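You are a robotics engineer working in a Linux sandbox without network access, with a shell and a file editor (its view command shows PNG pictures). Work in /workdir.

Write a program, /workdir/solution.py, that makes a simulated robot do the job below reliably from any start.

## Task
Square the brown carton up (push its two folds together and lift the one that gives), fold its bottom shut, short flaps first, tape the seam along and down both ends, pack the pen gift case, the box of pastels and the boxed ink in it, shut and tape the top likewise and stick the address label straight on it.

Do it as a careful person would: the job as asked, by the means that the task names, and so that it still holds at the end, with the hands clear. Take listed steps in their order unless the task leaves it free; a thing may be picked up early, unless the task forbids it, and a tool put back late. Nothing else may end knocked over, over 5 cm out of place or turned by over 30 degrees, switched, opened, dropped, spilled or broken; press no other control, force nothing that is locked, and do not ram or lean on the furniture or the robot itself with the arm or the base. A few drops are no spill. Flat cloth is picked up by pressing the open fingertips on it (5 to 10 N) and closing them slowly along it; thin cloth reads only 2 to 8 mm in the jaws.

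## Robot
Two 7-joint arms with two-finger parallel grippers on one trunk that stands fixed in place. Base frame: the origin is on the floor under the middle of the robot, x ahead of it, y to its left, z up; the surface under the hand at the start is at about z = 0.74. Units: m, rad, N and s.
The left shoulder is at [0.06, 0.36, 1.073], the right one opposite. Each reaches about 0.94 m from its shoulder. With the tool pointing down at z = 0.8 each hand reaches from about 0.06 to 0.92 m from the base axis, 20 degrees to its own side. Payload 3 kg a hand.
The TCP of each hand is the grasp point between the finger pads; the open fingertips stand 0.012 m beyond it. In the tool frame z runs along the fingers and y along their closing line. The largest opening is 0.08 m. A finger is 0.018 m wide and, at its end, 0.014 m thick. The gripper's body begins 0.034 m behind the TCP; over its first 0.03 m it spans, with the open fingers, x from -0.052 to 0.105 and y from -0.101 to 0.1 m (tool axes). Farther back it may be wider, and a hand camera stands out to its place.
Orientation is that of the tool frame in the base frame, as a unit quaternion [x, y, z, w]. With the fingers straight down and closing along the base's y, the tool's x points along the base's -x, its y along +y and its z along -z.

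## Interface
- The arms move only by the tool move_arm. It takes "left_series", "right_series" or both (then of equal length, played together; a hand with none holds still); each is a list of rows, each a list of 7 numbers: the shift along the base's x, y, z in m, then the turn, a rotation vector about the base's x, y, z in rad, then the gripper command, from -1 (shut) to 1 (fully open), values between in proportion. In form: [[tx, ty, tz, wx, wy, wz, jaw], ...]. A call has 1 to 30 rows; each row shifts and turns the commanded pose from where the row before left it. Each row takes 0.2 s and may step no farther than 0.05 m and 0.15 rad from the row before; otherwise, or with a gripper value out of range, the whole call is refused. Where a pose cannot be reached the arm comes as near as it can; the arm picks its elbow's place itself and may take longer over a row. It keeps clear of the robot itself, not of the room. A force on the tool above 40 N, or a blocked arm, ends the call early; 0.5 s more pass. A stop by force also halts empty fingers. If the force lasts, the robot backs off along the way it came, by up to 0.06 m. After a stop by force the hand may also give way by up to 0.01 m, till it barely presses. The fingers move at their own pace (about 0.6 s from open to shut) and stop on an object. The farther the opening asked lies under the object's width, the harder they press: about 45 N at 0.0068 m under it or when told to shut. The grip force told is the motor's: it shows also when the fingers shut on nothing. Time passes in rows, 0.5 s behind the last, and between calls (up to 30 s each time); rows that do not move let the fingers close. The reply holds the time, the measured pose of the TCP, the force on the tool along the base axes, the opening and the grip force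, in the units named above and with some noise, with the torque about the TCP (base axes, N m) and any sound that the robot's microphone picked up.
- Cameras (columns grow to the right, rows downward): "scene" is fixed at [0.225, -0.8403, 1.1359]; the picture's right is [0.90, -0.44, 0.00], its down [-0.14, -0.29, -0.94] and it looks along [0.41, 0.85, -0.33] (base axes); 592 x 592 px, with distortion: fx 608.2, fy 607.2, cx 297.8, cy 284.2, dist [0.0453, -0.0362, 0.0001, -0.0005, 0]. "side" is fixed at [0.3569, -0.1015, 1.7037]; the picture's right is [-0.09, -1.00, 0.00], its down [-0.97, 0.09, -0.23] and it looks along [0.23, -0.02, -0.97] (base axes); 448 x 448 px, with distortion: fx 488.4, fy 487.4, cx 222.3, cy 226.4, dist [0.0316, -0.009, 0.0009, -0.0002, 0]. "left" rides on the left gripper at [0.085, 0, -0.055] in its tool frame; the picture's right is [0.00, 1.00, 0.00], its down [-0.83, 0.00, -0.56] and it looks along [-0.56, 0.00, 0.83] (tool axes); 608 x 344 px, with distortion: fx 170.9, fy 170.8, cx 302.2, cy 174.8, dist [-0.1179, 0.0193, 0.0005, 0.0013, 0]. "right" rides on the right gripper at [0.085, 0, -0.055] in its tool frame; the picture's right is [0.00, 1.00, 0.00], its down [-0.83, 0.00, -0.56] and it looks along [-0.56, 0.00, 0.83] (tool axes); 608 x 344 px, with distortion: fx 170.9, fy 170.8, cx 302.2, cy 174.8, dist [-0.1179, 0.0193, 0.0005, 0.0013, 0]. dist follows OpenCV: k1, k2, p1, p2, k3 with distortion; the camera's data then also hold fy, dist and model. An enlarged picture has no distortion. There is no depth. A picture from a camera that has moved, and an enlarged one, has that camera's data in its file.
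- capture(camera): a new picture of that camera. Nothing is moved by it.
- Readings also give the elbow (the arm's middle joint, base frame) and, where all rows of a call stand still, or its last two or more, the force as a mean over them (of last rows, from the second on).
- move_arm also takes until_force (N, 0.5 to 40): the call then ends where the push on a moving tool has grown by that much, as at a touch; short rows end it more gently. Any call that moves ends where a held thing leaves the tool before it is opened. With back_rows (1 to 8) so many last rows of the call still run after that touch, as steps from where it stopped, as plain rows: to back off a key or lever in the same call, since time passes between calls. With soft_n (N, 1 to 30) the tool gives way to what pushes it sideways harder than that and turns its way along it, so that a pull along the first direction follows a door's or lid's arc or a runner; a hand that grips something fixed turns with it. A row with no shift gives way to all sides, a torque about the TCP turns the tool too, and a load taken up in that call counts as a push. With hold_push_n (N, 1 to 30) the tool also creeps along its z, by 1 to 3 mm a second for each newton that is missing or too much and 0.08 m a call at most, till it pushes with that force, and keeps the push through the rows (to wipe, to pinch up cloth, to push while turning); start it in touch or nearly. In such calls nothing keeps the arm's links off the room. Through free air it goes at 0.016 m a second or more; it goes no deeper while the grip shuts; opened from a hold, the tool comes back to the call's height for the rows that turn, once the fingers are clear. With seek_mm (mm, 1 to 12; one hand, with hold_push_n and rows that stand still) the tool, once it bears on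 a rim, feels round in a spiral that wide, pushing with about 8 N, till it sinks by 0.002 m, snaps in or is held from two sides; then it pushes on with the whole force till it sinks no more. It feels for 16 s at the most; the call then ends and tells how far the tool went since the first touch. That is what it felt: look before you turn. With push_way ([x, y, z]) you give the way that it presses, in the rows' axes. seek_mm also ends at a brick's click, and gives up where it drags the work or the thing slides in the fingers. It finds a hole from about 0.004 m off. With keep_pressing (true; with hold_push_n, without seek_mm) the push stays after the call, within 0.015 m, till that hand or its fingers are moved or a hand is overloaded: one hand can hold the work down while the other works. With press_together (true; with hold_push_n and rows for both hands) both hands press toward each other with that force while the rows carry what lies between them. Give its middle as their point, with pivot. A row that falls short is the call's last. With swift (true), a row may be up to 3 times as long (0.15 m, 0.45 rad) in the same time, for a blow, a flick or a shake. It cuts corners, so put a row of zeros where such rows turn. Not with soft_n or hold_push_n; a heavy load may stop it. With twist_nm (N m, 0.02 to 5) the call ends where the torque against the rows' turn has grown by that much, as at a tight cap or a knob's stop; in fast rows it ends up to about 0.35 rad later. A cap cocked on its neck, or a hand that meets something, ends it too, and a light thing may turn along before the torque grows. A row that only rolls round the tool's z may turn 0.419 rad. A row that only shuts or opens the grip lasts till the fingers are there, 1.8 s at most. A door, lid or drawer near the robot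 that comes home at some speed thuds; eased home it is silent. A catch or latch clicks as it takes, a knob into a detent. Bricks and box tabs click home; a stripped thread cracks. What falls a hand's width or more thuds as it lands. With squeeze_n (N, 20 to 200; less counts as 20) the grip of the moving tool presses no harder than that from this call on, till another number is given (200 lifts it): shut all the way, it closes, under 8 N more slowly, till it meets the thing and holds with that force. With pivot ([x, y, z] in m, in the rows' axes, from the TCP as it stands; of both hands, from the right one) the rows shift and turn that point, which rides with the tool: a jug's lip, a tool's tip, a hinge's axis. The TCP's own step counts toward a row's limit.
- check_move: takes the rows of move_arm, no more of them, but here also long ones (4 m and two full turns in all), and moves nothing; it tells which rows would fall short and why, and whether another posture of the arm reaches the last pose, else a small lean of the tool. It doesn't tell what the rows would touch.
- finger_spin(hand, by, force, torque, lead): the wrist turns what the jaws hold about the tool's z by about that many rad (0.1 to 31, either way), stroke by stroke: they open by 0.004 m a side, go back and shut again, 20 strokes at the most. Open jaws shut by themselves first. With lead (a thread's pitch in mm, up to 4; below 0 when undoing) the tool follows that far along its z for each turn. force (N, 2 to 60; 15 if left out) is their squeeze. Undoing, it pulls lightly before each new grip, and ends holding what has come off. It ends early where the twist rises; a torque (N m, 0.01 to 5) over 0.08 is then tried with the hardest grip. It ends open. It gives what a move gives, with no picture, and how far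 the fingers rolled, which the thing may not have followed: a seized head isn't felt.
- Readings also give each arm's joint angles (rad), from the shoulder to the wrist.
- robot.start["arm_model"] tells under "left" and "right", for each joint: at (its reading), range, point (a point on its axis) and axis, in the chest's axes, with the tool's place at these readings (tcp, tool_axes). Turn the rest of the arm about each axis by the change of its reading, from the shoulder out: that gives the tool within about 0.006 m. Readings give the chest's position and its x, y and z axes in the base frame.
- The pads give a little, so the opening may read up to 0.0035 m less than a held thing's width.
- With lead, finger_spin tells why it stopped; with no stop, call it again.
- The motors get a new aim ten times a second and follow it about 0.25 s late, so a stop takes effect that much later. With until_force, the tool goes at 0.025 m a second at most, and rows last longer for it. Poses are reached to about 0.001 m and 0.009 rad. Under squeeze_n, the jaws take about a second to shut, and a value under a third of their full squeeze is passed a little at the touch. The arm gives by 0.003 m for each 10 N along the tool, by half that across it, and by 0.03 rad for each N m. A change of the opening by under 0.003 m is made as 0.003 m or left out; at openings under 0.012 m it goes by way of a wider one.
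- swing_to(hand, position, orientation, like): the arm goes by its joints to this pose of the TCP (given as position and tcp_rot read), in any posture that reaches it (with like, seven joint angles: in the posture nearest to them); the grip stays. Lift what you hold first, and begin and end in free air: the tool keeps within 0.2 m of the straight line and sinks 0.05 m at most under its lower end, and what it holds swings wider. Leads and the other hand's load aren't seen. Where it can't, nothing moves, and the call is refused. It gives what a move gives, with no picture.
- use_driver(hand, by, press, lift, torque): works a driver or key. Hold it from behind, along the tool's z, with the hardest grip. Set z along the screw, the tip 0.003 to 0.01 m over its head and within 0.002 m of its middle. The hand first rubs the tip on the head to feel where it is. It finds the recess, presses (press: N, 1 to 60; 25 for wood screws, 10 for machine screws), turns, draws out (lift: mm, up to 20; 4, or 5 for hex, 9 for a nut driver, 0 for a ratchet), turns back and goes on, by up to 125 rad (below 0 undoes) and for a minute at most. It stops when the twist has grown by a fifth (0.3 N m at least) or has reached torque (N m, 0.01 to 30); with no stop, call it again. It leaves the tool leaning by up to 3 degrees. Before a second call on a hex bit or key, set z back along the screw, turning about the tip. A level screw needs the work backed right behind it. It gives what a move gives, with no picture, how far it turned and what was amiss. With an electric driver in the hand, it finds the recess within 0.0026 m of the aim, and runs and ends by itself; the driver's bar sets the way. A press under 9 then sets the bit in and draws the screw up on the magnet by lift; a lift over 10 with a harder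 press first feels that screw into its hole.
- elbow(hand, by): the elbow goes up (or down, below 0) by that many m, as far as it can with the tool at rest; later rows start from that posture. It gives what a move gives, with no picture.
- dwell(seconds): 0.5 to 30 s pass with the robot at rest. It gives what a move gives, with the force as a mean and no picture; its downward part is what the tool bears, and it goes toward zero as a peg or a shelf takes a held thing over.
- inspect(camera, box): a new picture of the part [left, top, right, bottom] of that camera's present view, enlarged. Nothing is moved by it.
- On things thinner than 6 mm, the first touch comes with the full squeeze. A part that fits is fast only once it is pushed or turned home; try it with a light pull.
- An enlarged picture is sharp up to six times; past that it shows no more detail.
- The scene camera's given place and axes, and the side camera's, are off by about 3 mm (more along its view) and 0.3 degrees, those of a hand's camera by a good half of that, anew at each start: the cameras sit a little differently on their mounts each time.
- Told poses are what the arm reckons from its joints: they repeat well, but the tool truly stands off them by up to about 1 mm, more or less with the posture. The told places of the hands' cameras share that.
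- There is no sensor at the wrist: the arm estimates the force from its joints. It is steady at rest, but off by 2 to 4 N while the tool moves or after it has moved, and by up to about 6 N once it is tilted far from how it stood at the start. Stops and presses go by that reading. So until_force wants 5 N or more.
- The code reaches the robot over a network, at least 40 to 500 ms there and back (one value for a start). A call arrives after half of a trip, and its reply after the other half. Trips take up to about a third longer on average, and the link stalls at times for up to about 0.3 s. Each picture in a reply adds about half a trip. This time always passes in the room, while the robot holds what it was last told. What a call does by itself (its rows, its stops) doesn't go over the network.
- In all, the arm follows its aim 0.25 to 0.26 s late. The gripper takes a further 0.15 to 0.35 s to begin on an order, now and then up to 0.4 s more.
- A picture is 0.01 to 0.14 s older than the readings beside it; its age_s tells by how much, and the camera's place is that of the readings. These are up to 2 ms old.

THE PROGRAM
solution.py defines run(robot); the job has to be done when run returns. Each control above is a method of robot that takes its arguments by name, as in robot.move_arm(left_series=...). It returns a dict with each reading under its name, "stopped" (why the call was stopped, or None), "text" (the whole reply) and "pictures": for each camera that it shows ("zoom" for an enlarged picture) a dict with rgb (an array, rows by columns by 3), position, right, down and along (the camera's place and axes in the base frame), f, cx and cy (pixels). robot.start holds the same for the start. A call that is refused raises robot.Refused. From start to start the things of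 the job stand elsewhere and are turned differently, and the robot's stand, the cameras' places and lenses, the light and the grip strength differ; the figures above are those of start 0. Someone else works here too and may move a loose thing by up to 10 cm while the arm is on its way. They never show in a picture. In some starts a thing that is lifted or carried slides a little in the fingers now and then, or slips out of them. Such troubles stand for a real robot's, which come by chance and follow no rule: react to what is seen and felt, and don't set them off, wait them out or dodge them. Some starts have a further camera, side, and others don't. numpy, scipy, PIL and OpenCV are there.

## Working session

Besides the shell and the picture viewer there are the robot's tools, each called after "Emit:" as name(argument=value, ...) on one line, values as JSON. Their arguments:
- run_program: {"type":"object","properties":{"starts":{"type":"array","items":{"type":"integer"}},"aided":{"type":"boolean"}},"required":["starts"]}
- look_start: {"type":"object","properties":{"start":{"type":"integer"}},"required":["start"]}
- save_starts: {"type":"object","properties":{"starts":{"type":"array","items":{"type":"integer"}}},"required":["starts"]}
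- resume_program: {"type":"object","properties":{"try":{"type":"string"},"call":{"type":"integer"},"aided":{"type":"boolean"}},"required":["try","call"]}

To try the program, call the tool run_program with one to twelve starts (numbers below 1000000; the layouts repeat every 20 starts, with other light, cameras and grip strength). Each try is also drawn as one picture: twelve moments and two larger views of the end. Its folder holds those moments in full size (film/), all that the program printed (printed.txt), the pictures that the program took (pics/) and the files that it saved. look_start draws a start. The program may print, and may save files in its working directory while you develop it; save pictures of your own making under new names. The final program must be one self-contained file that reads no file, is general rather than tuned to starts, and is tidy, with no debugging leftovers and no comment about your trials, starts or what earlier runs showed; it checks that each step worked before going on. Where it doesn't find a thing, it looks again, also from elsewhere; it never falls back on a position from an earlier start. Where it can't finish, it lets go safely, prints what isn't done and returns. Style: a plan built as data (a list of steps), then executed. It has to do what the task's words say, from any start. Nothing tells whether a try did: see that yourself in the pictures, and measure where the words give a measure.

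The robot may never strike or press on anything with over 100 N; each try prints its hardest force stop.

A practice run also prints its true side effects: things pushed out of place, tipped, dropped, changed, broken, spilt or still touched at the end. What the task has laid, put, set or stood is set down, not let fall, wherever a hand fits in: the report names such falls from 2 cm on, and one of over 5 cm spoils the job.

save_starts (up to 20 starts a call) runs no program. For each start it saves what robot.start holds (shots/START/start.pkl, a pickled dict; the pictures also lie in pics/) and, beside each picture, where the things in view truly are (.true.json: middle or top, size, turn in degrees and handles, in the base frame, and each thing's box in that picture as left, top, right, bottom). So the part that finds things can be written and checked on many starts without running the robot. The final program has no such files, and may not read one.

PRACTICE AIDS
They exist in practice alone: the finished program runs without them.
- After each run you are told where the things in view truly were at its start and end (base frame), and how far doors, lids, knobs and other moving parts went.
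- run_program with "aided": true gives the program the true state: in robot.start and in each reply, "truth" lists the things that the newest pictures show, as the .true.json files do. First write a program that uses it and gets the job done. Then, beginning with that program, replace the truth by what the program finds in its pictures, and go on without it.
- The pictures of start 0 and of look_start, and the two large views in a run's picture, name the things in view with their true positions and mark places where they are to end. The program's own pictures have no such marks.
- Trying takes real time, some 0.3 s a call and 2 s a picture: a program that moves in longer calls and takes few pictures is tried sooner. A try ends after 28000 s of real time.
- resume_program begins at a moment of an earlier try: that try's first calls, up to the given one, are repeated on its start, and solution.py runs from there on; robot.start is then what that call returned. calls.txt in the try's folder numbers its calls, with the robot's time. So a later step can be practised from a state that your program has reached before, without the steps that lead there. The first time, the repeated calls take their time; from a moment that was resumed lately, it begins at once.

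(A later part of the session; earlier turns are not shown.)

Emit:
run_program(starts=[41,42,23,44,45,46])

```text
start 41: the program ran to its end; ended at 1088 s after 511 calls; force stops 0; side effects: none; picture: runs/121_start41/film.png
truly, at the start (base frame, m): pen gift case middle [0.371, 0.056, 0.753], turned 68.0 degrees; brown carton inside top [0.464, -0.243, 0.813], turned -97.0 degrees; box of pastels middle [0.488, -0.074, 0.752], turned 26.0 degrees; boxed ink middle [0.612, -0.114, 0.766], turned 92.0 degrees; address label middle [0.552, 0.049, 0.815], turned -82.0 degrees; brown carton back wall middle [0.489, -0.387, 0.751], turned to 178.0 degrees (shut 90.0, open 0.0); brown carton back bottom flap middle [0.405, -0.376, 0.751], turned to 0.0 degrees (shut 90.0, open 0.0); brown carton back top flap middle [0.572, -0.397, 0.751], turned to 0.0 degrees (shut 90.0, open 0.0); label feeder middle [0.577, 0.053, 0.777], turned -82.0 degrees; brown carton front bottom flap middle [0.423, -0.237, 0.742], turned to 0.0 degrees (shut 90.0, open 0.0); brown carton front top flap middle [0.589, -0.258, 0.742], turned to 0.0 degrees (shut 90.0, open 0.0); brown carton left wall middle [0.51, -0.213, 0.748], turned to 2.0 degrees (shut 90.0, open 0.0); blue tape gun middle [0.542, -0.615, 0.769], turned 4.0 degrees; brown carton left bottom flap middle [0.431, -0.203, 0.748], turned to 0.0 degrees (shut 90.0, open 0.0); brown carton left top flap middle [0.589, -0.223, 0.748], turned to 0.0 degrees (shut 90.0, open 0.0)
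truly, at the end (base frame, m): brown carton middle [0.437, -0.19, 0.79], turned 39.0 degrees; pen gift case middle [0.496, -0.278, 0.76], turned -129.0 degrees; brown carton inside top [0.482, -0.245, 0.748], turned 39.0 degrees; box of pastels middle [0.452, -0.243, 0.758], turned 54.0 degrees; boxed ink middle [0.475, -0.23, 0.798], turned -141.0 degrees; address label middle [0.47, -0.231, 0.84], turned -50.0 degrees; blue tape gun middle [0.545, -0.615, 0.769], turned 5.0 degrees; brown carton left top flap middle [0.428, -0.29, 0.834], turned to 90.0 degrees (shut 90.0, open 0.0); brown carton left wall middle [0.4, -0.313, 0.79], turned to 89.3 degrees (shut 90.0, open 0.0); brown carton back top flap middle [0.506, -0.272, 0.838], turned to 90.3 degrees (shut 90.0, open 0.0); label feeder middle [0.577, 0.053, 0.777], turned -82.0 degrees; brown carton back wall middle [0.529, -0.3, 0.79], turned to 90.7 degrees (shut 90.0, open 0.0); brown carton front top flap middle [0.459, -0.217, 0.838], turned to 90.3 degrees (shut 90.0, open 0.0); brown carton left bottom flap middle [0.428, -0.29, 0.745], turned to 89.7 degrees (shut 90.0, open 0.0)
truly, parts that move: brown carton back wall turns from 90 (shut) to 0 (open) degrees: 178 at the start, 45 to 178 on the way, 90.7 at the end; brown carton back bottom flap turns from 90 (shut) to 0 (open) degrees: 0 at the start, 0 to 90.4 on the way, 90 at the end; brown carton back top flap turns from 90 (shut) to 0 (open) degrees: 0 at the start, -134.5 to 90.3 on the way, 90.3 at the end; brown carton front bottom flap turns from 90 (shut) to 0 (open) degrees: 0 at the start, 0 to 90.4 on the way, 90 at the end; brown carton front top flap turns from 90 (shut) to 0 (open) degrees: 0 at the start, -136.3 to 90.4 on the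 way, 90.3 at the end; brown carton left wall turns from 90 (shut) to 0 (open) degrees: 2 at the start, 2 to 135 on the way, 89.3 at the end; brown carton left bottom flap turns from 90 (shut) to 0 (open) degrees: 0 at the start, 0 to 159.1 on the way, 89.7 at the end; brown carton left top flap turns from 90 (shut) to 0 (open) degrees: 0 at the start, -1.4 to 147.8 on the way, 90 at the end
legs [[59], [36]]
legs [[38, 58], []]
Done.

start 42: the program ran to its end; ended at 994 s after 488 calls; force stops 0; side effects: none; picture: runs/121_start42/film.png
truly, at the start (base frame, m): brown carton middle [0.499, -0.164, 0.742], turned -10.0 degrees; pen gift case middle [0.446, 0.208, 0.753], turned -87.0 degrees; brown carton inside top [0.491, -0.206, 0.813], turned -10.0 degrees; box of pastels middle [0.551, 0.183, 0.752], turned -108.0 degrees; boxed ink middle [0.595, 0.032, 0.766], turned 36.0 degrees; address label middle [0.723, 0.154, 0.815], turned -76.0 degrees; blue tape gun middle [0.59, -0.397, 0.769], turned -3.0 degrees; brown carton back bottom flap middle [0.621, -0.271, 0.751], turned to 0.0 degrees (shut 90.0, open 0.0); brown carton front bottom flap middle [0.484, -0.247, 0.742], turned to 0.0 degrees (shut 90.0, open 0.0); brown carton back wall middle [0.636, -0.189, 0.751], turned to 178.0 degrees (shut 90.0, open 0.0); brown carton left bottom flap middle [0.45, -0.237, 0.748], turned to 0.0 degrees (shut 90.0, open 0.0); label feeder middle [0.748, 0.161, 0.777], turned -76.0 degrees; brown carton left wall middle [0.464, -0.158, 0.748], turned to 2.0 degrees (shut 90.0, open 0.0); brown carton back top flap middle [0.651, -0.106, 0.751], turned to 0.0 degrees (shut 90.0, open 0.0); brown carton right top flap middle [0.685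, -0.116, 0.744], turned to -0.0 degrees (shut 90.0, open 0.0); brown carton front top flap middle [0.513, -0.082, 0.742], turned to 0.0 degrees (shut 90.0, open 0.0)
truly, at the end (base frame, m): brown carton middle [0.476, -0.041, 0.79], turned 34.0 degrees; pen gift case middle [0.526, -0.136, 0.76], turned 45.0 degrees; brown carton inside top [0.516, -0.101, 0.748], turned 34.0 degrees; box of pastels middle [0.555, 0.219, 0.752], turned -108.0 degrees; boxed ink middle [0.492, -0.065, 0.767], turned -146.0 degrees; address label middle [0.505, -0.08, 0.84], turned -56.0 degrees; blue tape gun middle [0.596, -0.398, 0.769], turned -2.0 degrees; brown carton front top flap middle [0.496, -0.071, 0.838], turned to 90.3 degrees (shut 90.0, open 0.0); brown carton right top flap middle [0.576, -0.061, 0.834], turned to 90.0 degrees (shut 90.0, open 0.0)
truly, parts that move: brown carton back bottom flap turns from 90 (shut) to 0 (open) degrees: 0 at the start, -0.1 to 90.3 on the way, 90 at the end; brown carton front bottom flap turns from 90 (shut) to 0 (open) degrees: 0 at the start, 0 to 90.4 on the way, 90 at the end; brown carton back wall turns from 90 (shut) to 0 (open) degrees: 178 at the start, 45 to 178 on the way, 90.5 at the end; brown carton left bottom flap turns from 90 (shut) to 0 (open) degrees: 0 at the start, 0 to 158 on the way, 89.7 at the end; brown carton left wall turns from 90 (shut) to 0 (open) degrees: 2 at the start, 2 to 135 on the way, 89.5 at the end; brown carton back top flap turns from 90 (shut) to 0 (open) degrees: 0 at the start, -134.9 to 90.3 on the way, 90.3 at the end; brown carton right top flap turns from 90 (shut) to 0 (open) degrees: -0 at the start, -0 to 142 on the way, 90 at the end; brown carton front top flap turns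 from 90 (shut) to 0 (open) degrees: 0 at the start, -138.1 to 90.4 on the way, 90.3 at the end
legs [[63], [62]]
legs [[], []]
Done.

start 23: the program ran to its end; ended at 1079 s after 500 calls; force stops 0; side effects: none; picture: runs/121_start23/film.png
truly, at the start (base frame, m): brown carton middle [0.556, -0.183, 0.742], turned -110.0 degrees; pen gift case middle [0.381, 0.051, 0.753], turned -110.0 degrees; brown carton inside top [0.516, -0.169, 0.813], turned -110.0 degrees; box of pastels middle [0.541, 0.152, 0.752], turned 157.0 degrees; boxed ink middle [0.476, 0.026, 0.766], turned 99.0 degrees; address label middle [0.605, 0.022, 0.815], turned -84.0 degrees; brown carton back top flap middle [0.586, -0.344, 0.751], turned to 0.0 degrees (shut 90.0, open 0.0); brown carton back wall middle [0.508, -0.315, 0.751], turned to 178.0 degrees (shut 90.0, open 0.0); brown carton front top flap middle [0.635, -0.212, 0.742], turned to 0.0 degrees (shut 90.0, open 0.0); brown carton left top flap middle [0.643, -0.178, 0.748], turned to 0.0 degrees (shut 90.0, open 0.0); brown carton left wall middle [0.568, -0.151, 0.748], turned to 2.0 degrees (shut 90.0, open 0.0); brown carton back bottom flap middle [0.429, -0.286, 0.751], turned to 0.0 degrees (shut 90.0, open 0.0); label feeder middle [0.631, 0.024, 0.777], turned -84.0 degrees; brown carton front bottom flap middle [0.477, -0.155, 0.742], turned to 0.0 degrees (shut 90.0, open 0.0); brown carton left bottom flap middle [0.493, -0.123, 0.748], turned to 0.0 degrees (shut 90.0, open 0.0); carton leaflet middle [0.832, -0.168, 0.873], turned -84.0 degrees
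truly, at the end (base frame, m): brown carton middle [0.441, -0.189, 0.79], turned 40.0 degrees; pen gift case middle [0.499, -0.276, 0.76], turned 52.0 degrees; brown carton inside top [0.487, -0.244, 0.748], turned 40.0 degrees; box of pastels middle [0.455, -0.246, 0.758], turned -130.0 degrees; boxed ink middle [0.479, -0.232, 0.798], turned 131.0 degrees; address label middle [0.477, -0.225, 0.84], turned -50.0 degrees; brown carton left top flap middle [0.434, -0.289, 0.834], turned to 90.0 degrees (shut 90.0, open 0.0); brown carton left wall middle [0.407, -0.312, 0.79], turned to 89.1 degrees (shut 90.0, open 0.0); brown carton back top flap middle [0.512, -0.27, 0.838], turned to 90.3 degrees (shut 90.0, open 0.0); blue tape gun middle [0.64, -0.558, 0.769], turned 12.0 degrees; brown carton back wall middle [0.535, -0.298, 0.79], turned to 90.9 degrees (shut 90.0, open 0.0); brown carton front top flap middle [0.464, -0.216, 0.838], turned to 90.3 degrees (shut 90.0, open 0.0); brown carton left bottom flap middle [0.434, -0.289, 0.745], turned to 89.7 degrees (shut 90.0, open 0.0); label feeder middle [0.631, 0.024, 0.777], turned -84.0 degrees
truly, parts that move: brown carton back top flap turns from 90 (shut) to 0 (open) degrees: 0 at the start, -134.7 to 90.3 on the way, 90.3 at the end; brown carton back wall turns from 90 (shut) to 0 (open) degrees: 178 at the start, 45 to 178 on the way, 90.9 at the end; brown carton front top flap turns from 90 (shut) to 0 (open) degrees: 0 at the start, -135.5 to 90.3 on the way, 90.3 at the end; brown carton left top flap turns from 90 (shut) to 0 (open) degrees: 0 at the start, -2.3 to 147.7 on the way, 90 at the end; brown carton left wall turns from 90 (shut) to 0 (open) degrees: 2 at the start, 2 to 135 on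 the way, 89.1 at the end; brown carton back bottom flap turns from 90 (shut) to 0 (open) degrees: 0 at the start, -0.2 to 90.4 on the way, 90 at the end; brown carton front bottom flap turns from 90 (shut) to 0 (open) degrees: 0 at the start, 0 to 90.3 on the way, 90 at the end; brown carton left bottom flap turns from 90 (shut) to 0 (open) degrees: 0 at the start, 0 to 159.5 on the way, 89.7 at the end
legs [[60], [38]]
legs [[38, 59], []]
Done.

start 44: the program ran to its end; ended at 157 s after 107 calls; force stops 1, the hardest at 40 N; side effects: none; picture: runs/121_start44/film.png
truly, at the start (base frame, m): brown carton middle [0.422, -0.186, 0.742], turned -80.0 degrees; pen gift case middle [0.399, 0.021, 0.753], turned -98.0 degrees; brown carton inside top [0.38, -0.194, 0.813], turned -80.0 degrees; box of pastels middle [0.507, 0.076, 0.752], turned -27.0 degrees; boxed ink middle [0.508, -0.016, 0.766], turned -173.0 degrees; address label middle [0.667, 0.051, 0.815], turned -112.0 degrees; carton leaflet middle [0.739, -0.288, 0.873], turned -88.0 degrees; brown carton back top flap middle [0.528, -0.31, 0.751], turned to 0.0 degrees (shut 90.0, open 0.0); brown carton right top flap middle [0.531, -0.345, 0.744], turned to -0.0 degrees (shut 90.0, open 0.0); label feeder middle [0.691, 0.041, 0.777], turned -112.0 degrees; brown carton back wall middle [0.446, -0.324, 0.751], turned to 178.0 degrees (shut 90.0, open 0.0); brown carton left top flap middle [0.494, -0.138, 0.748], turned to 0.0 degrees (shut 90.0, open 0.0); brown carton right wall middle [0.452, -0.359, 0.744], turned to 2.0 degrees (shut 90.0, open 0.0); brown carton left wall middle [0.416, -0.152, 0.748], turned to 2.0 degrees (shut 90.0, open 0.0); brown carton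 front top flap middle [0.504, -0.172, 0.742], turned to 0.0 degrees (shut 90.0, open 0.0); brown carton back bottom flap middle [0.363, -0.339, 0.751], turned to 0.0 degrees (shut 90.0, open 0.0)
truly, at the end (base frame, m): brown carton middle [0.47, -0.257, 0.742], turned -90.0 degrees; pen gift case middle [0.399, 0.021, 0.753], turned -98.0 degrees; brown carton inside top [0.428, -0.257, 0.813], turned -90.0 degrees; box of pastels middle [0.507, 0.076, 0.752], turned -27.0 degrees; boxed ink middle [0.51, -0.02, 0.766], turned -167.0 degrees; address label middle [0.667, 0.051, 0.815], turned -112.0 degrees; brown carton back bottom flap middle [0.387, -0.367, 0.832], turned to 0.1 degrees (shut 90.0, open 0.0); brown carton back wall middle [0.47, -0.367, 0.832], turned to 141.7 degrees (shut 90.0, open 0.0); brown carton right bottom flap middle [0.391, -0.418, 0.786], turned to -0.0 degrees (shut 90.0, open 0.0); brown carton right wall middle [0.471, -0.418, 0.786], turned to 38.3 degrees (shut 90.0, open 0.0); brown carton back top flap middle [0.554, -0.366, 0.832], turned to 0.0 degrees (shut 90.0, open 0.0); brown carton right top flap middle [0.551, -0.418, 0.786], turned to -0.0 degrees (shut 90.0, open 0.0); blue tape gun middle [0.709, -0.642, 0.769], turned 0.0 degrees
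truly, parts that move: brown carton back top flap turns from 90 (shut) to 0 (open) degrees: 0 at the start, 0 to 0 on the way, 0 at the end; brown carton right top flap turns from 90 (shut) to 0 (open) degrees: -0 at the start, -0 to -0 on the way, -0 at the end; brown carton back wall turns from 90 (shut) to 0 (open) degrees: 178 at the start, 87.1 to 178 on the way, 141.7 at the end; brown carton left top flap turns from 90 (shut) to 0 (open) degrees: 0 at the start, 0 to 0 on the way, -0 at the end; brown carton right wall turns from 90 (shut) to 0 (open) degrees: 2 at the start, 2 to 92.9 on the way, 38.3 at the end; brown carton left wall turns from 90 (shut) to 0 (open) degrees: 2 at the start, 2 to 92.9 on the way, 38.3 at the end; brown carton front top flap turns from 90 (shut) to 0 (open) degrees: 0 at the start, 0 to 0 on the way, 0 at the end; brown carton back bottom flap turns from 90 (shut) to 0 (open) degrees: 0 at the start, 0 to 0.1 on the way, 0.1 at the end
square the carton up: stopped in row 2 (right hand): the force on the tool passed its limit at 40 N (the reading
square the carton up: the flat carton is not to be seen
square the carton up: the flat carton is not to be seen
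square the carton up: the flat carton is not to be seen
square the carton up: the flat carton is not to be seen
Not done: square the carton up

start 45: the program ran to its end; ended at 56 s after 62 calls; force stops 0; side effects: none; picture: runs/121_start45/film.png
truly, at the start (base frame, m): brown carton middle [0.465, -0.071, 0.742], turned -88.0 degrees; pen gift case middle [0.317, 0.183, 0.753], turned -91.0 degrees; brown carton inside top [0.423, -0.073, 0.813], turned -88.0 degrees; box of pastels middle [0.425, 0.191, 0.752], turned 80.0 degrees; boxed ink middle [0.478, 0.093, 0.766], turned -159.0 degrees; address label middle [0.592, 0.166, 0.815], turned -56.0 degrees; label feeder middle [0.613, 0.18, 0.777], turned -56.0 degrees; brown carton back wall middle [0.469, -0.211, 0.751], turned to 178.0 degrees (shut 90.0, open 0.0); brown carton back top flap middle [0.553, -0.209, 0.751], turned to 0.0 degrees (shut 90.0, open 0.0); brown carton back bottom flap middle [0.385, -0.214, 0.751], turned to 0.0 degrees (shut 90.0, open 0.0); blue tape gun middle [0.497, -0.409, 0.769], turned 18.0 degrees; brown carton front top flap middle [0.549, -0.069, 0.742], turned to 0.0 degrees (shut 90.0, open 0.0); brown carton left wall middle [0.464, -0.036, 0.748], turned to 2.0 degrees (shut 90.0, open 0.0); brown carton left top flap middle [0.544, -0.034, 0.748], turned to 0.0 degrees (shut 90.0, open 0.0); brown carton front bottom flap middle [0.381, -0.074, 0.742], turned to 0.0 degrees (shut 90.0, open 0.0); carton leaflet middle [0.784, -0.177, 0.873], turned -88.0 degrees
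truly, at the end (base frame, m): brown carton middle [0.465, -0.071, 0.742], turned -88.0 degrees; pen gift case middle [0.317, 0.183, 0.753], turned -91.0 degrees; brown carton inside top [0.423, -0.073, 0.813], turned -88.0 degrees; box of pastels middle [0.425, 0.191, 0.752], turned 80.0 degrees; boxed ink middle [0.478, 0.093, 0.766], turned -159.0 degrees; address label middle [0.592, 0.166, 0.815], turned -56.0 degrees; blue tape gun middle [0.497, -0.409, 0.769], turned 18.0 degrees; label feeder middle [0.613, 0.18, 0.777], turned -56.0 degrees; green picture leaf middle [0.635, -0.672, 0.756], turned 0.0 degrees; yellow picture leaf middle [0.635, -0.752, 0.756], turned 0.0 degrees; brown carton left wall middle [0.464, -0.036, 0.748], turned to 2.0 degrees (shut 90.0, open 0.0); brown carton left bottom flap middle [0.384, -0.039, 0.748], turned to 0.0 degrees (shut 90.0, open 0.0); long leaf rest middle [0.635, -0.752, 0.747], turned -90.0 degrees
truly, parts that move: brown carton back wall turns from 90 (shut) to 0 (open) degrees: 178 at the start, 178 to 178 on the way, 178 at the end; brown carton back top flap turns from 90 (shut) to 0 (open) degrees: 0 at the start, 0 to 0 on the way, 0 at the end; brown carton back bottom flap turns from 90 (shut) to 0 (open) degrees: 0 at the start, 0 to 0 on the way, 0 at the end; brown carton front top flap turns from 90 (shut) to 0 (open) degrees: 0 at the start, 0 to 0 on the way, 0 at the end; brown carton left wall turns from 90 (shut) to 0 (open) degrees: 2 at the start, 2 to 2 on the way, 2 at the end; brown carton left top flap turns from 90 (shut) to 0 (open) degrees: 0 at the start, 0 to 0 on the way, 0 at the end; brown carton front bottom flap turns from 90 (shut) to 0 (open) degrees: 0 at the start, 0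 to 0 on the way, 0 at the end; brown carton left bottom flap turns from 90 (shut) to 0 (open) degrees: 0 at the start, 0 to 0 on the way, 0 at the end
look over the table: the pen case is not to be seen
look over the table: the pen case is not to be seen
look over the table: the pen case is not to be seen
look over the table: the pen case is not to be seen
look over the table: the pen case is not to be seen
Not done: look over the table

start 46: the program ran to its end; ended at 1073 s after 518 calls; force stops 0; side effects: none; picture: runs/121_start46/film.png
truly, at the start (base frame, m): brown carton middle [0.614, -0.208, 0.742], turned -105.0 degrees; pen gift case middle [0.483, 0.102, 0.753], turned 59.0 degrees; brown carton inside top [0.574, -0.197, 0.813], turned -105.0 degrees; box of pastels middle [0.601, 0.02, 0.752], turned -100.0 degrees; boxed ink middle [0.462, -0.033, 0.766], turned -167.0 degrees; address label middle [0.692, 0.084, 0.815], turned -94.0 degrees; label feeder middle [0.718, 0.082, 0.777], turned -94.0 degrees; brown carton back bottom flap middle [0.496, -0.32, 0.751], turned to 0.0 degrees (shut 90.0, open 0.0); brown carton back wall middle [0.577, -0.343, 0.751], turned to 178.0 degrees (shut 90.0, open 0.0); brown carton front bottom flap middle [0.534, -0.185, 0.742], turned to 0.0 degrees (shut 90.0, open 0.0); brown carton back top flap middle [0.658, -0.365, 0.751], turned to 0.0 degrees (shut 90.0, open 0.0); brown carton left bottom flap middle [0.547, -0.153, 0.748], turned to 0.0 degrees (shut 90.0, open 0.0); brown carton left wall middle [0.624, -0.174, 0.748], turned to 2.0 degrees (shut 90.0, open 0.0); brown carton front top flap middle [0.695, -0.23, 0.742], turned to 0.0 degrees (shut 90.0, open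 0.0); brown carton left top flap middle [0.701, -0.195, 0.748], turned to 0.0 degrees (shut 90.0, open 0.0); blue tape gun middle [0.705, -0.547, 0.769], turned -3.0 degrees
truly, at the end (base frame, m): brown carton middle [0.482, -0.158, 0.79], turned 35.0 degrees; pen gift case middle [0.536, -0.249, 0.76], turned -133.0 degrees; brown carton inside top [0.523, -0.216, 0.748], turned 35.0 degrees; box of pastels middle [0.492, -0.214, 0.758], turned -132.0 degrees; boxed ink middle [0.517, -0.197, 0.798], turned -54.0 degrees; address label middle [0.511, -0.194, 0.84], turned -55.0 degrees; brown carton left top flap middle [0.466, -0.257, 0.834], turned to 90.0 degrees (shut 90.0, open 0.0); brown carton left wall middle [0.437, -0.278, 0.79], turned to 89.2 degrees (shut 90.0, open 0.0); brown carton back top flap middle [0.546, -0.245, 0.838], turned to 90.3 degrees (shut 90.0, open 0.0); brown carton back wall middle [0.566, -0.274, 0.79], turned to 90.8 degrees (shut 90.0, open 0.0); blue tape gun middle [0.706, -0.549, 0.769], turned -4.0 degrees
truly, parts that move: brown carton back bottom flap turns from 90 (shut) to 0 (open) degrees: 0 at the start, -0.1 to 90.4 on the way, 90 at the end; brown carton back wall turns from 90 (shut) to 0 (open) degrees: 178 at the start, 45 to 178 on the way, 90.8 at the end; brown carton front bottom flap turns from 90 (shut) to 0 (open) degrees: 0 at the start, 0 to 90.4 on the way, 90 at the end; brown carton back top flap turns from 90 (shut) to 0 (open) degrees: 0 at the start, -134 to 90.4 on the way, 90.3 at the end; brown carton left bottom flap turns from 90 (shut) to 0 (open) degrees: 0 at the start, 0 to 156.4 on the way, 89.7 at the end; brown carton left wall turns from 90 (shut) to 0 (open) degrees: 2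 at the start, 2 to 135 on the way, 89.2 at the end; brown carton front top flap turns from 90 (shut) to 0 (open) degrees: 0 at the start, -136.4 to 90.4 on the way, 90.3 at the end; brown carton left top flap turns from 90 (shut) to 0 (open) degrees: 0 at the start, -0.9 to 147.7 on the way, 90 at the end
legs [[40], [58]]
legs [[], [40, 60]]
Done.
```

```bash
cd /workdir && ls && wc -l src/* && ls runs* 2>/dev/null | tail -20; ls -d */ | head -30
```

```text
dev
pics
runs
shots
solution.py
src
start0
tmp
  207 src/a_base.py
  162 src/b_vision.py
  210 src/c_motion.py
  216 src/d_find.py
  218 src/e_poses.py
  208 src/f_room.py
  595 src/g_job.py
 1816 total
114_start24
114_start25
114_start28
114_start33
114_start39
115_start23
115_start24
115_start28
115_start39
116_start39
117_start28
118_start39
119_start39
120_start39
121_start23
121_start41
121_start42
121_start44
121_start45
121_start46
dev/
pics/
runs/
shots/
src/
start0/
tmp/
```

```bash
cd /workdir && cat src/a_base.py src/b_vision.py
```

```text
"""Square up a flat carton, fold and tape its bottom, pack it, tape its top and label it.

The job is a list of steps (PLAN, at the end of this file). Each step looks with the hand
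cameras, fits a model of the thing to its outline, moves, and checks what came of it.
Lengths are in metres and angles in degrees unless a name says otherwise.
"""
from collections import namedtuple
from itertools import permutations, product

import cv2
import numpy as np
from scipy.spatial.transform import Rotation

# ---------------------------------------------------------------- sizes

TABLE = 0.74                                # height of the table top
BOARD = 0.0032                              # thickness of the card
LENGTH, WIDTH, FLAP = 0.21, 0.14, 0.07      # of the carton, inside
HALF_L, HALF_W = LENGTH / 2 + BOARD, WIDTH / 2 + BOARD
LONG_HINGE, SHORT_HINGE = 0.048, 0.0445     # from the carton's middle to the flaps' creases
SHUT_END, OPEN_END = LONG_HINGE + BOARD / 2, LONG_HINGE + FLAP
FLAT_HALF = (LENGTH + WIDTH) / 2
GOODS = {"pen case": (0.155, 0.042, 0.026), "pastels": (0.092, 0.052, 0.024), "ink": (0.048, 0.048, 0.052)}
FEEDER = (0.118, 0.12, 0.075)
LABEL = (0.114, 0.076)
LEAFLET = (0.193, 0.42, 0.265)              # it leans back from its foot
FLAT, CARTON, GUN = "flat carton", "carton", "tape gun"
HANDS = ("left", "right")
SHOULDER = {"left": np.array([0.06, 0.36, 1.073]), "right": np.array([0.06, -0.36, 1.073])}
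SHOULDER_RADIUS, COLUMN_RADIUS = 0.13, 0.072  # of a shoulder's housing, and of the column under it
WRIST_RADIUS = 0.077
X, Y, Z = np.eye(3)


class Trouble(Exception):
    """A step did not do what it should."""


class OutOfReach(Trouble):
    """An arm has stopped short of its pose."""


def require(holds, trouble):
    if not holds:
        raise Trouble(trouble)


# ---------------------------------------------------------------- geometry

Pose = namedtuple("Pose", "p R width", defaults=(None, None))  # of a hand; None keeps the value


def vec(*values):
    return np.array(values, float)


def cos(angle):
    return np.cos(np.radians(angle))


def sin(angle):
    return np.sin(np.radians(angle))


def bearing(way):
    return np.degrees(np.arctan2(way[1], way[0]))


def nearest(angle, reference, period=360):
    """The equivalent of an angle that lies nearest to the reference."""
    return angle + period * round((reference - angle) / period)


def turn(axis, angle):
    return Rotation.from_rotvec(axis * np.radians(angle)).as_matrix()


def tool(fingers, camera):
    """The tool's axes from the way the fingers point and the side the camera is on."""
    return np.stack([camera, np.cross(fingers, camera), fingers], 1)


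def down(camera_bearing):
    return tool(-Z, vec(cos(camera_bearing), sin(camera_bearing), 0))


def touching(point, R, offset, width=None):
    """The pose that brings a point of the hand (offset, tool axes) to a point in space."""
    return Pose(point - R @ vec(*offset), R, width)


def shifted(pose, shift):
    return pose._replace(p=pose.p + shift)


class Spot(namedtuple("Spot", "x y yaw")):
    """A frame on the table top. Things and hand poses are described in such frames."""

    @property
    def R(self):
        return turn(Z, self.yaw)

    def world(self, points):
        return np.asarray(points) @ self.R.T + (self.x, self.y, TABLE)

    def local(self, points):
        return (np.asarray(points) - (self.x, self.y, TABLE)) @ self.R

    def pose(self, pose):
        return Pose(self.world(pose.p), None if pose.R is None else self.R @ pose.R, pose.width)

    def inside(self, pose):
        return Pose(self.local(pose.p), self.R.T @ pose.R, pose.width)

    def moved(self, along=0.0, across=0.0, yaw=0.0):
        return Spot(*self.world([along, across, 0])[:2], self.yaw + yaw)

    def toward(self, other, share):
        return Spot(*(np.array(self) + share * (np.array(other) - np.array(self))))

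    def distance(self, other):
        return np.hypot(self.x - other.x, self.y - other.y)


def quad(corner, side_a, side_b):
    return np.array([corner, corner + side_a, corner + side_a + side_b, corner + side_b])


def block(low, high):
    """The faces of a box with these opposite corners."""
    low, sides = vec(*low), np.diag(vec(*high) - vec(*low))
    return np.array([quad(low + far * sides[i], sides[i - 1], sides[i - 2]) for i in range(3) for far in (0, 1)])


def standing(size):
    return block((-size[0] / 2, -size[1] / 2, 0), (size[0] / 2, size[1] / 2, size[2]))


def disc(middle, radius):
    rim = [vec(*middle) + radius * vec(cos(a), sin(a), 0) for a in np.arange(0, 361, 22.5)]
    return np.array([[vec(*middle), *rim[i:i + 3]] for i in range(0, 16, 2)])


def carton_faces(upper, lower, skew=90):
    """The carton's outer faces about its middle, length along x.

    upper and lower give the flaps' angles (0 open, 90 shut) on the walls at -y, +y, -x and +x.
    """
    across, outward = vec(cos(skew), sin(skew), 0), vec(sin(skew), -cos(skew), 0)
    walls = [(-WIDTH / 2 * across, -Y, X * LENGTH, LONG_HINGE), (WIDTH / 2 * across, Y, X * LENGTH, LONG_HINGE),
             (-LENGTH / 2 * X, -outward, across * WIDTH, SHORT_HINGE), (LENGTH / 2 * X, outward, across * WIDTH, SHORT_HINGE)]
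    faces = []
    for (middle, out, side, hinge), *angles in zip(walls, upper, lower):
        whole = side * (1 + 2 * BOARD / np.linalg.norm(side))
        faces.append(quad(middle + BOARD * out - whole / 2 - LONG_HINGE * Z, whole, 2 * LONG_HINGE * Z))
        for end, angle in zip((Z, -Z), angles):
            crease = middle + hinge * end + BOARD / 2 * (out + cos(angle) * out + sin(angle) * end)
            faces.append(quad(crease - side / 2, side, FLAP * (cos(angle) * end - sin(angle) * out)))
    return np.array(faces)


def depth(faces):
    return -faces[..., 2].min()


def resting(faces):
    return faces + depth(faces) * Z


OPEN, SHUT = (0, 0, 0, 0), (90, 90, 90, 90)
SPLAYED, FOLDED, AJAR = -80, 87, 45         # flaps bent out, short ones bent in, long ones bent in
MOUTH = block((0.008 - LENGTH / 2, 0.008 - WIDTH / 2, 0), (LENGTH / 2 - 0.008, WIDTH / 2 - 0.008, 2 * SHUT_END))[-1:]
FLAT_FACES = block((-FLAT_HALF - 0.001, -OPEN_END, 0.001), (FLAT_HALF + 0.001, OPEN_END, 0.008))


class Shape(namedtuple("Shape", "attitude upper lower skew", defaults=(90,))):
    """How the carton stands (a rotation vector), the angles of its flaps and the angle between its walls."""

    def centred(self, skew=90):
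        return carton_faces(self.upper, self.lower, skew) @ Rotation.from_rotvec(self.attitude, degrees=True).as_matrix().T

    def faces(self, skew=90):
        return resting(self.centred(skew))

    @property
    def middle(self):
        return depth(self.centred())

    def flaps(self, long, short):
        return self._replace(upper=(long, long, short, short))


LYING = Shape((90, 0, 0), OPEN, OPEN)
BOTTOM_UP = Shape((0, 0, 0), OPEN, OPEN)
ON_END = Shape((0, 90, 0), SHUT, OPEN)
UPRIGHT = Shape((0, 0, 0), OPEN, SHUT)
SEALED = Shape((0, 0, 0), SHUT, SHUT)

# The tape gun, in a frame on its handle: x toward the roller, y toward the blade.
GUN_HEIGHT = 0.029                          # of the handle's axis when the gun lies on the table
GUN_ROLLER = vec(0.234, -0.039, 0)
GUN_GRIP = Pose(vec(0.06, 0, 0), turn(Y, -14) @ tool(-Z, -X))
GUN_HANDLE = ((-0.056, -0.011, 0.017), (0.071, 0.011, 0.044))
GUN_HUB = vec(0.1305, 0.026, 0.0535)
GUN_BLUE = np.concatenate([block(*GUN_HANDLE), disc(GUN_HUB, 0.037)])
GUN_BALLS = np.array([*[(x, 0, 0, 0.018) for x in np.linspace(-0.042, 0.07, 5)], (0.13, 0.026, 0, 0.056),
                      (0.19, -0.005, 0, 0.028), (0.234, -0.039, 0.012, 0.015), (0.234, -0.039, -0.012, 0.015)])


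# ---------------------------------------------------------------- vision

# Colours are log(R/G), log(G/B) and log(brightness), less those of the table.
# Each thing has a test for its pixels and a direction in which it stands out at its outline.
Colour = namedtuple("Colour", "test contrast")
BROWN = Colour(lambda r, b, v: (r > 0.22) & (r < 0.58) & (b > 0.05) & (b < 0.6), vec(1, 0.5, 0))
ORANGE = Colour(lambda r, b, v: (r > 0.52) & (b > 0.42), vec(0.5, 0.5, 0))
GREEN = Colour(lambda r, b, v: (r < -0.17) & (b > -0.1) & (v < -0.15), vec(-0.5, 0.1, -0.3))
BLUE = Colour(lambda r, b, v: (b + r < -0.36) & (b < -0.22), vec(-0.4, -0.8, -0.1))
PAPER = Colour(lambda r, b, v: (abs(r - 0.14) < 0.09) & (abs(b + 0.05) < 0.13) & (v > -0.05), vec(0.6, 0, 0.3))
PAPER_ON_CARD = PAPER._replace(contrast=vec(-0.4, -0.4, 0.3))
TABLE_GREEN = Colour(lambda r, b, v: (0.4 * b - 0.6 * r > -0.05) & (abs(r) < 0.17), vec(-1.8, 1.2, 0))
GOODS_COLOUR = {"pen case": GREEN, "pastels": ORANGE, "ink": BLUE}
PACKED_COLOUR = {**GOODS_COLOUR, "pen case": GREEN._replace(test=lambda r, b, v: r < 0.05)}  # the light in the carton is reddish


def sample(image, pixels):
    """An image's values at these (column, row) places; 0 outside it."""
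    flat = pixels.reshape(len(pixels), -1, 2).astype("f4")
    values = cv2.remap(image, flat, None, cv2.INTER_LINEAR)
    return values.reshape(pixels.shape[:-1] + image.shape[2:])


class View:
    """A picture with its lens distortion taken out, as colours relative to the table's."""
    F, SIZE = 200.0, (700, 460)

    def __init__(self, picture, table_colour=None, hidden=()):
        self.position = vec(*picture["position"])
        self.axes = np.array([picture["right"], picture["down"], picture["along"]], float)
        self.centre = vec(*self.SIZE) / 2
        lens = np.array([[picture["f"], 0, picture["cx"] - 0.5], [0, picture.get("fy", picture["f"]), picture["cy"] - 0.5], [0, 0, 1]])
        plain = np.array([[self.F, 0, self.centre[0]], [0, self.F, self.centre[1]], [0, 0, 1]])
        maps = cv2.initUndistortRectifyMap(lens, vec(*picture.get("dist", [0] * 5)), None, plain, self.SIZE, cv2.CV_32FC2)[0]
        rgb = cv2.GaussianBlur(np.asarray(picture["rgb"], "f4"), (0, 0), 0.6) + 2
        logs = np.log(cv2.remap(rgb, maps, None, cv2.INTER_LINEAR, borderMode=cv2.BORDER_REPLICATE))
        colours = np.dstack([logs[..., 0] - logs[..., 1], logs[..., 1] - logs[..., 2], logs.mean(2)])
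        self.valid = cv2.erode(cv2.remap(np.ones(rgb.shape[:2], "u1"), maps, None, cv2.INTER_NEAREST), np.ones((5, 5)))
        for ball in hidden:
            depth = (ball[:3] - self.position) @ self.axes[2]
            if depth > ball[3]:
                middle = self.project(ball[:3]).clip(-9999, 9999)
                cv2.circle(self.valid, middle.astype(int), int(1.25 * self.F * ball[3] / depth), 0, -1)
        self.table_colour = self.find_table_colour(colours, table_colour)
        self.colours = (colours - self.table_colour).astype("f4")

    def find_table_colour(self, colours, known):
        """The first time it is the green that prevails in the middle of the table; later only its brightness changes."""
        if known is None:
            pixels = self.project(np.array(list(product(np.arange(0.4, 0.75, 0.005), np.arange(-0.58, 0.1, 0.005), [TABLE]))))
            seen = sample(colours.astype("f4"), pixels)[sample(self.valid, pixels) > 0]
            green = seen[:, :2] @ (-0.6, 0.4) - (seen[:, 2] < np.percentile(seen[:, 2], 15))
            return np.median(seen[green > np.percentile(green, 75)], axis=0)
        alike = (abs(colours - known) < (0.04, 0.04, 0.7)).all(2) & (self.valid > 0)
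        return np.r_[known[:2], np.median(colours[alike, 2])] if alike.sum() > 1500 else known

    def project(self, points):
        seen = (points - self.position) @ self.axes.T
        return self.centre + self.F * seen[..., :2] / np.maximum(seen[..., 2:], 0.01)

    def mask(self, colour):
        smooth = cv2.GaussianBlur(self.colours, (0, 0), 0.8)
        return (colour.test(*np.moveaxis(smooth, 2, 0)) & (self.valid > 0)).astype("f4")

    def silhouette(self, faces):
        image = np.zeros(self.valid.shape, "u1")
        for corners in self.project(faces):
            cv2.fillConvexPoly(image, np.round(16 * corners.clip(-9999, 9999)).astype("i4"), 1, shift=4)
        return image

    def outline_errors(self, faces_now, faces_nudged, colour, reach):
        """For points on the model's outline: how far the picture's edge lies outside it (pixels),
        how that changes with each nudge, how clear the edge is and how much outline the point stands for."""
        shares = np.linspace(0.06, 0.94, 10)[:, None]

        def along_edges(faces):
            corners = self.project(faces)[:, :, None]
            return (corners + shares * (np.roll(corners, -1, 1) - corners)).reshape(-1, len(shares), 2)

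        points = along_edges(faces_now)
        run = points[:, -1] - points[:, 0]
        length = np.linalg.norm(run, axis=1) + 1e-9
        normal = np.repeat(run[:, ::-1] * (1, -1) / length[:, None], len(shares), 0)
        points, length = points.reshape(-1, 2), np.repeat(length, len(shares))
        sides = sample(self.silhouette(faces_now), points[:, None] + normal[:, None] * vec(-2, 2)[:, None]).astype(int)
        normal *= (sides[:, :1] - sides[:, 1:])
        seen = sample(self.valid, points[:, None] + normal[:, None] * vec(-3, 3)[:, None]).min(1)
        keep = (sides[:, 0] != sides[:, 1]) & (seen > 0) & (length > 2)
        if keep.sum() < 8:
            return None
        points, normal = points[keep], normal[keep]
        offsets = np.arange(-reach - 1.5, reach + 1.6, 0.5)
        profile = sample((self.colours @ colour.contrast).astype("f4"), points[:, None] + normal[:, None] * offsets[:, None])
        drop, offsets = profile[:, :-4] - profile[:, 4:], offsets[2:-2]
        best = np.argmax((np.minimum(drop, 0.25) + 0.1 * drop) * np.exp(-0.4 * (offsets / reach) ** 2), 1)
        peak = np.maximum(drop, 1e-6) ** 2 * (abs(offsets - offsets[best, None]) < 1.6)
        slopes = [((along_edges(faces).reshape(-1, 2)[keep] - points) * normal).sum(1) for faces in faces_nudged]
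        clearness = np.clip(drop[np.arange(len(best)), best] / 0.1, 0, 1) ** 2
        return peak @ offsets / peak.sum(1), np.stack(slopes, 1), clearness, np.minimum(length[keep], 120) / 60


Fit = namedtuple("Fit", "spot extra score")


def fit(views, model, colour, spot, extra=(), reaches=(12, 8, 5, 3, 2, 2)):
    """Move a model (its faces, as a function of some angles) till its outline lies on the pictures' edges.

    The score is the share of the outline that found an edge.
    """
    values = vec(*spot, *extra)
    nudges = vec(0.001, 0.001, 0.5, *[1] * len(extra))
    start, score = values.copy(), 0.0

    def faces(numbers):
        return Spot(*numbers[:3]).world(model(*numbers[3:]))

    for reach in reaches:
        now, nudged = faces(values), [faces(values + nudge) for nudge in np.diag(nudges)]
        found = [view.outline_errors(now, nudged, colour, reach) for view in views]
        if not any(found):
            break
        error, slopes, clearness, share = (np.concatenate(part) for part in zip(*filter(None, found)))
        hold = np.diag([0.002] * 3 + [0.02] * len(extra))
        step = np.zeros(len(values))
        for scale in (reach, reach / 2, reach / 3):
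            weight = clearness * share / (1 + ((error - slopes @ step) / scale) ** 2) ** 2
            step = np.linalg.solve(slopes.T * weight @ slopes + hold, slopes.T * weight @ error - hold @ ((values - start) / nudges))
        values += step * nudges
        score = np.average(clearness * (abs(error - slopes @ step) < 1.6), weights=share)
    return Fit(Spot(*values[:3]), values[3:], score)


class TopView:
    """The views laid onto a level plane, as a map of the space before the robot."""
    CELL = 0.003
    XS, YS = np.arange(0.15, 1.1, CELL), np.arange(-0.95, 0.55, CELL)

    def __init__(self, views, height):
        grid = np.dstack([*np.meshgrid(self.XS, self.YS, indexing="ij"), np.full((len(self.XS), len(self.YS)), TABLE + height)])
        self.views, self.pixels = views, [view.project(grid) for view in views]
        slant = np.array([np.hypot(*np.moveaxis(grid - view.position, 2, 0)[:2]) for view in views])
        slant[np.array([sample(view.valid, pixels) for view, pixels in zip(views, self.pixels)]) == 0] = 9
        self.steepest = slant.argmin(0)

    def mask(self, colour, any_view=False):
        masks = np.array([sample(view.mask(colour), pixels) > 0.5 for view, pixels in zip(self.views, self.pixels)])
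        return (masks.any(0) if any_view else np.take_along_axis(masks, self.steepest[None], 0)[0]).astype("u1")

    def patches(self, colour, close=3, thin=2, any_view=False):
        """The (x, y) points of each patch of a colour, the largest first."""
        mask = cv2.morphologyEx(self.mask(colour, any_view), cv2.MORPH_CLOSE, np.ones((close, close)))
        count, labels, stats, _ = cv2.connectedComponentsWithStats(cv2.morphologyEx(mask, cv2.MORPH_OPEN, np.ones((thin, thin))))
        order = 1 + np.argsort(-stats[1:, cv2.CC_STAT_AREA])[:12]
        return [np.argwhere(labels == i) * self.CELL + (self.XS[0], self.YS[0]) for i in order]


def rectangle(points):
    """The smallest rectangle round the points: its spot (x along the longer side) and its sides."""
    middle, sides, yaw = cv2.minAreaRect(points.astype("f4"))
    return Spot(*middle, yaw if sides[0] >= sides[1] else yaw + 90), sorted(sides, reverse=True)
```

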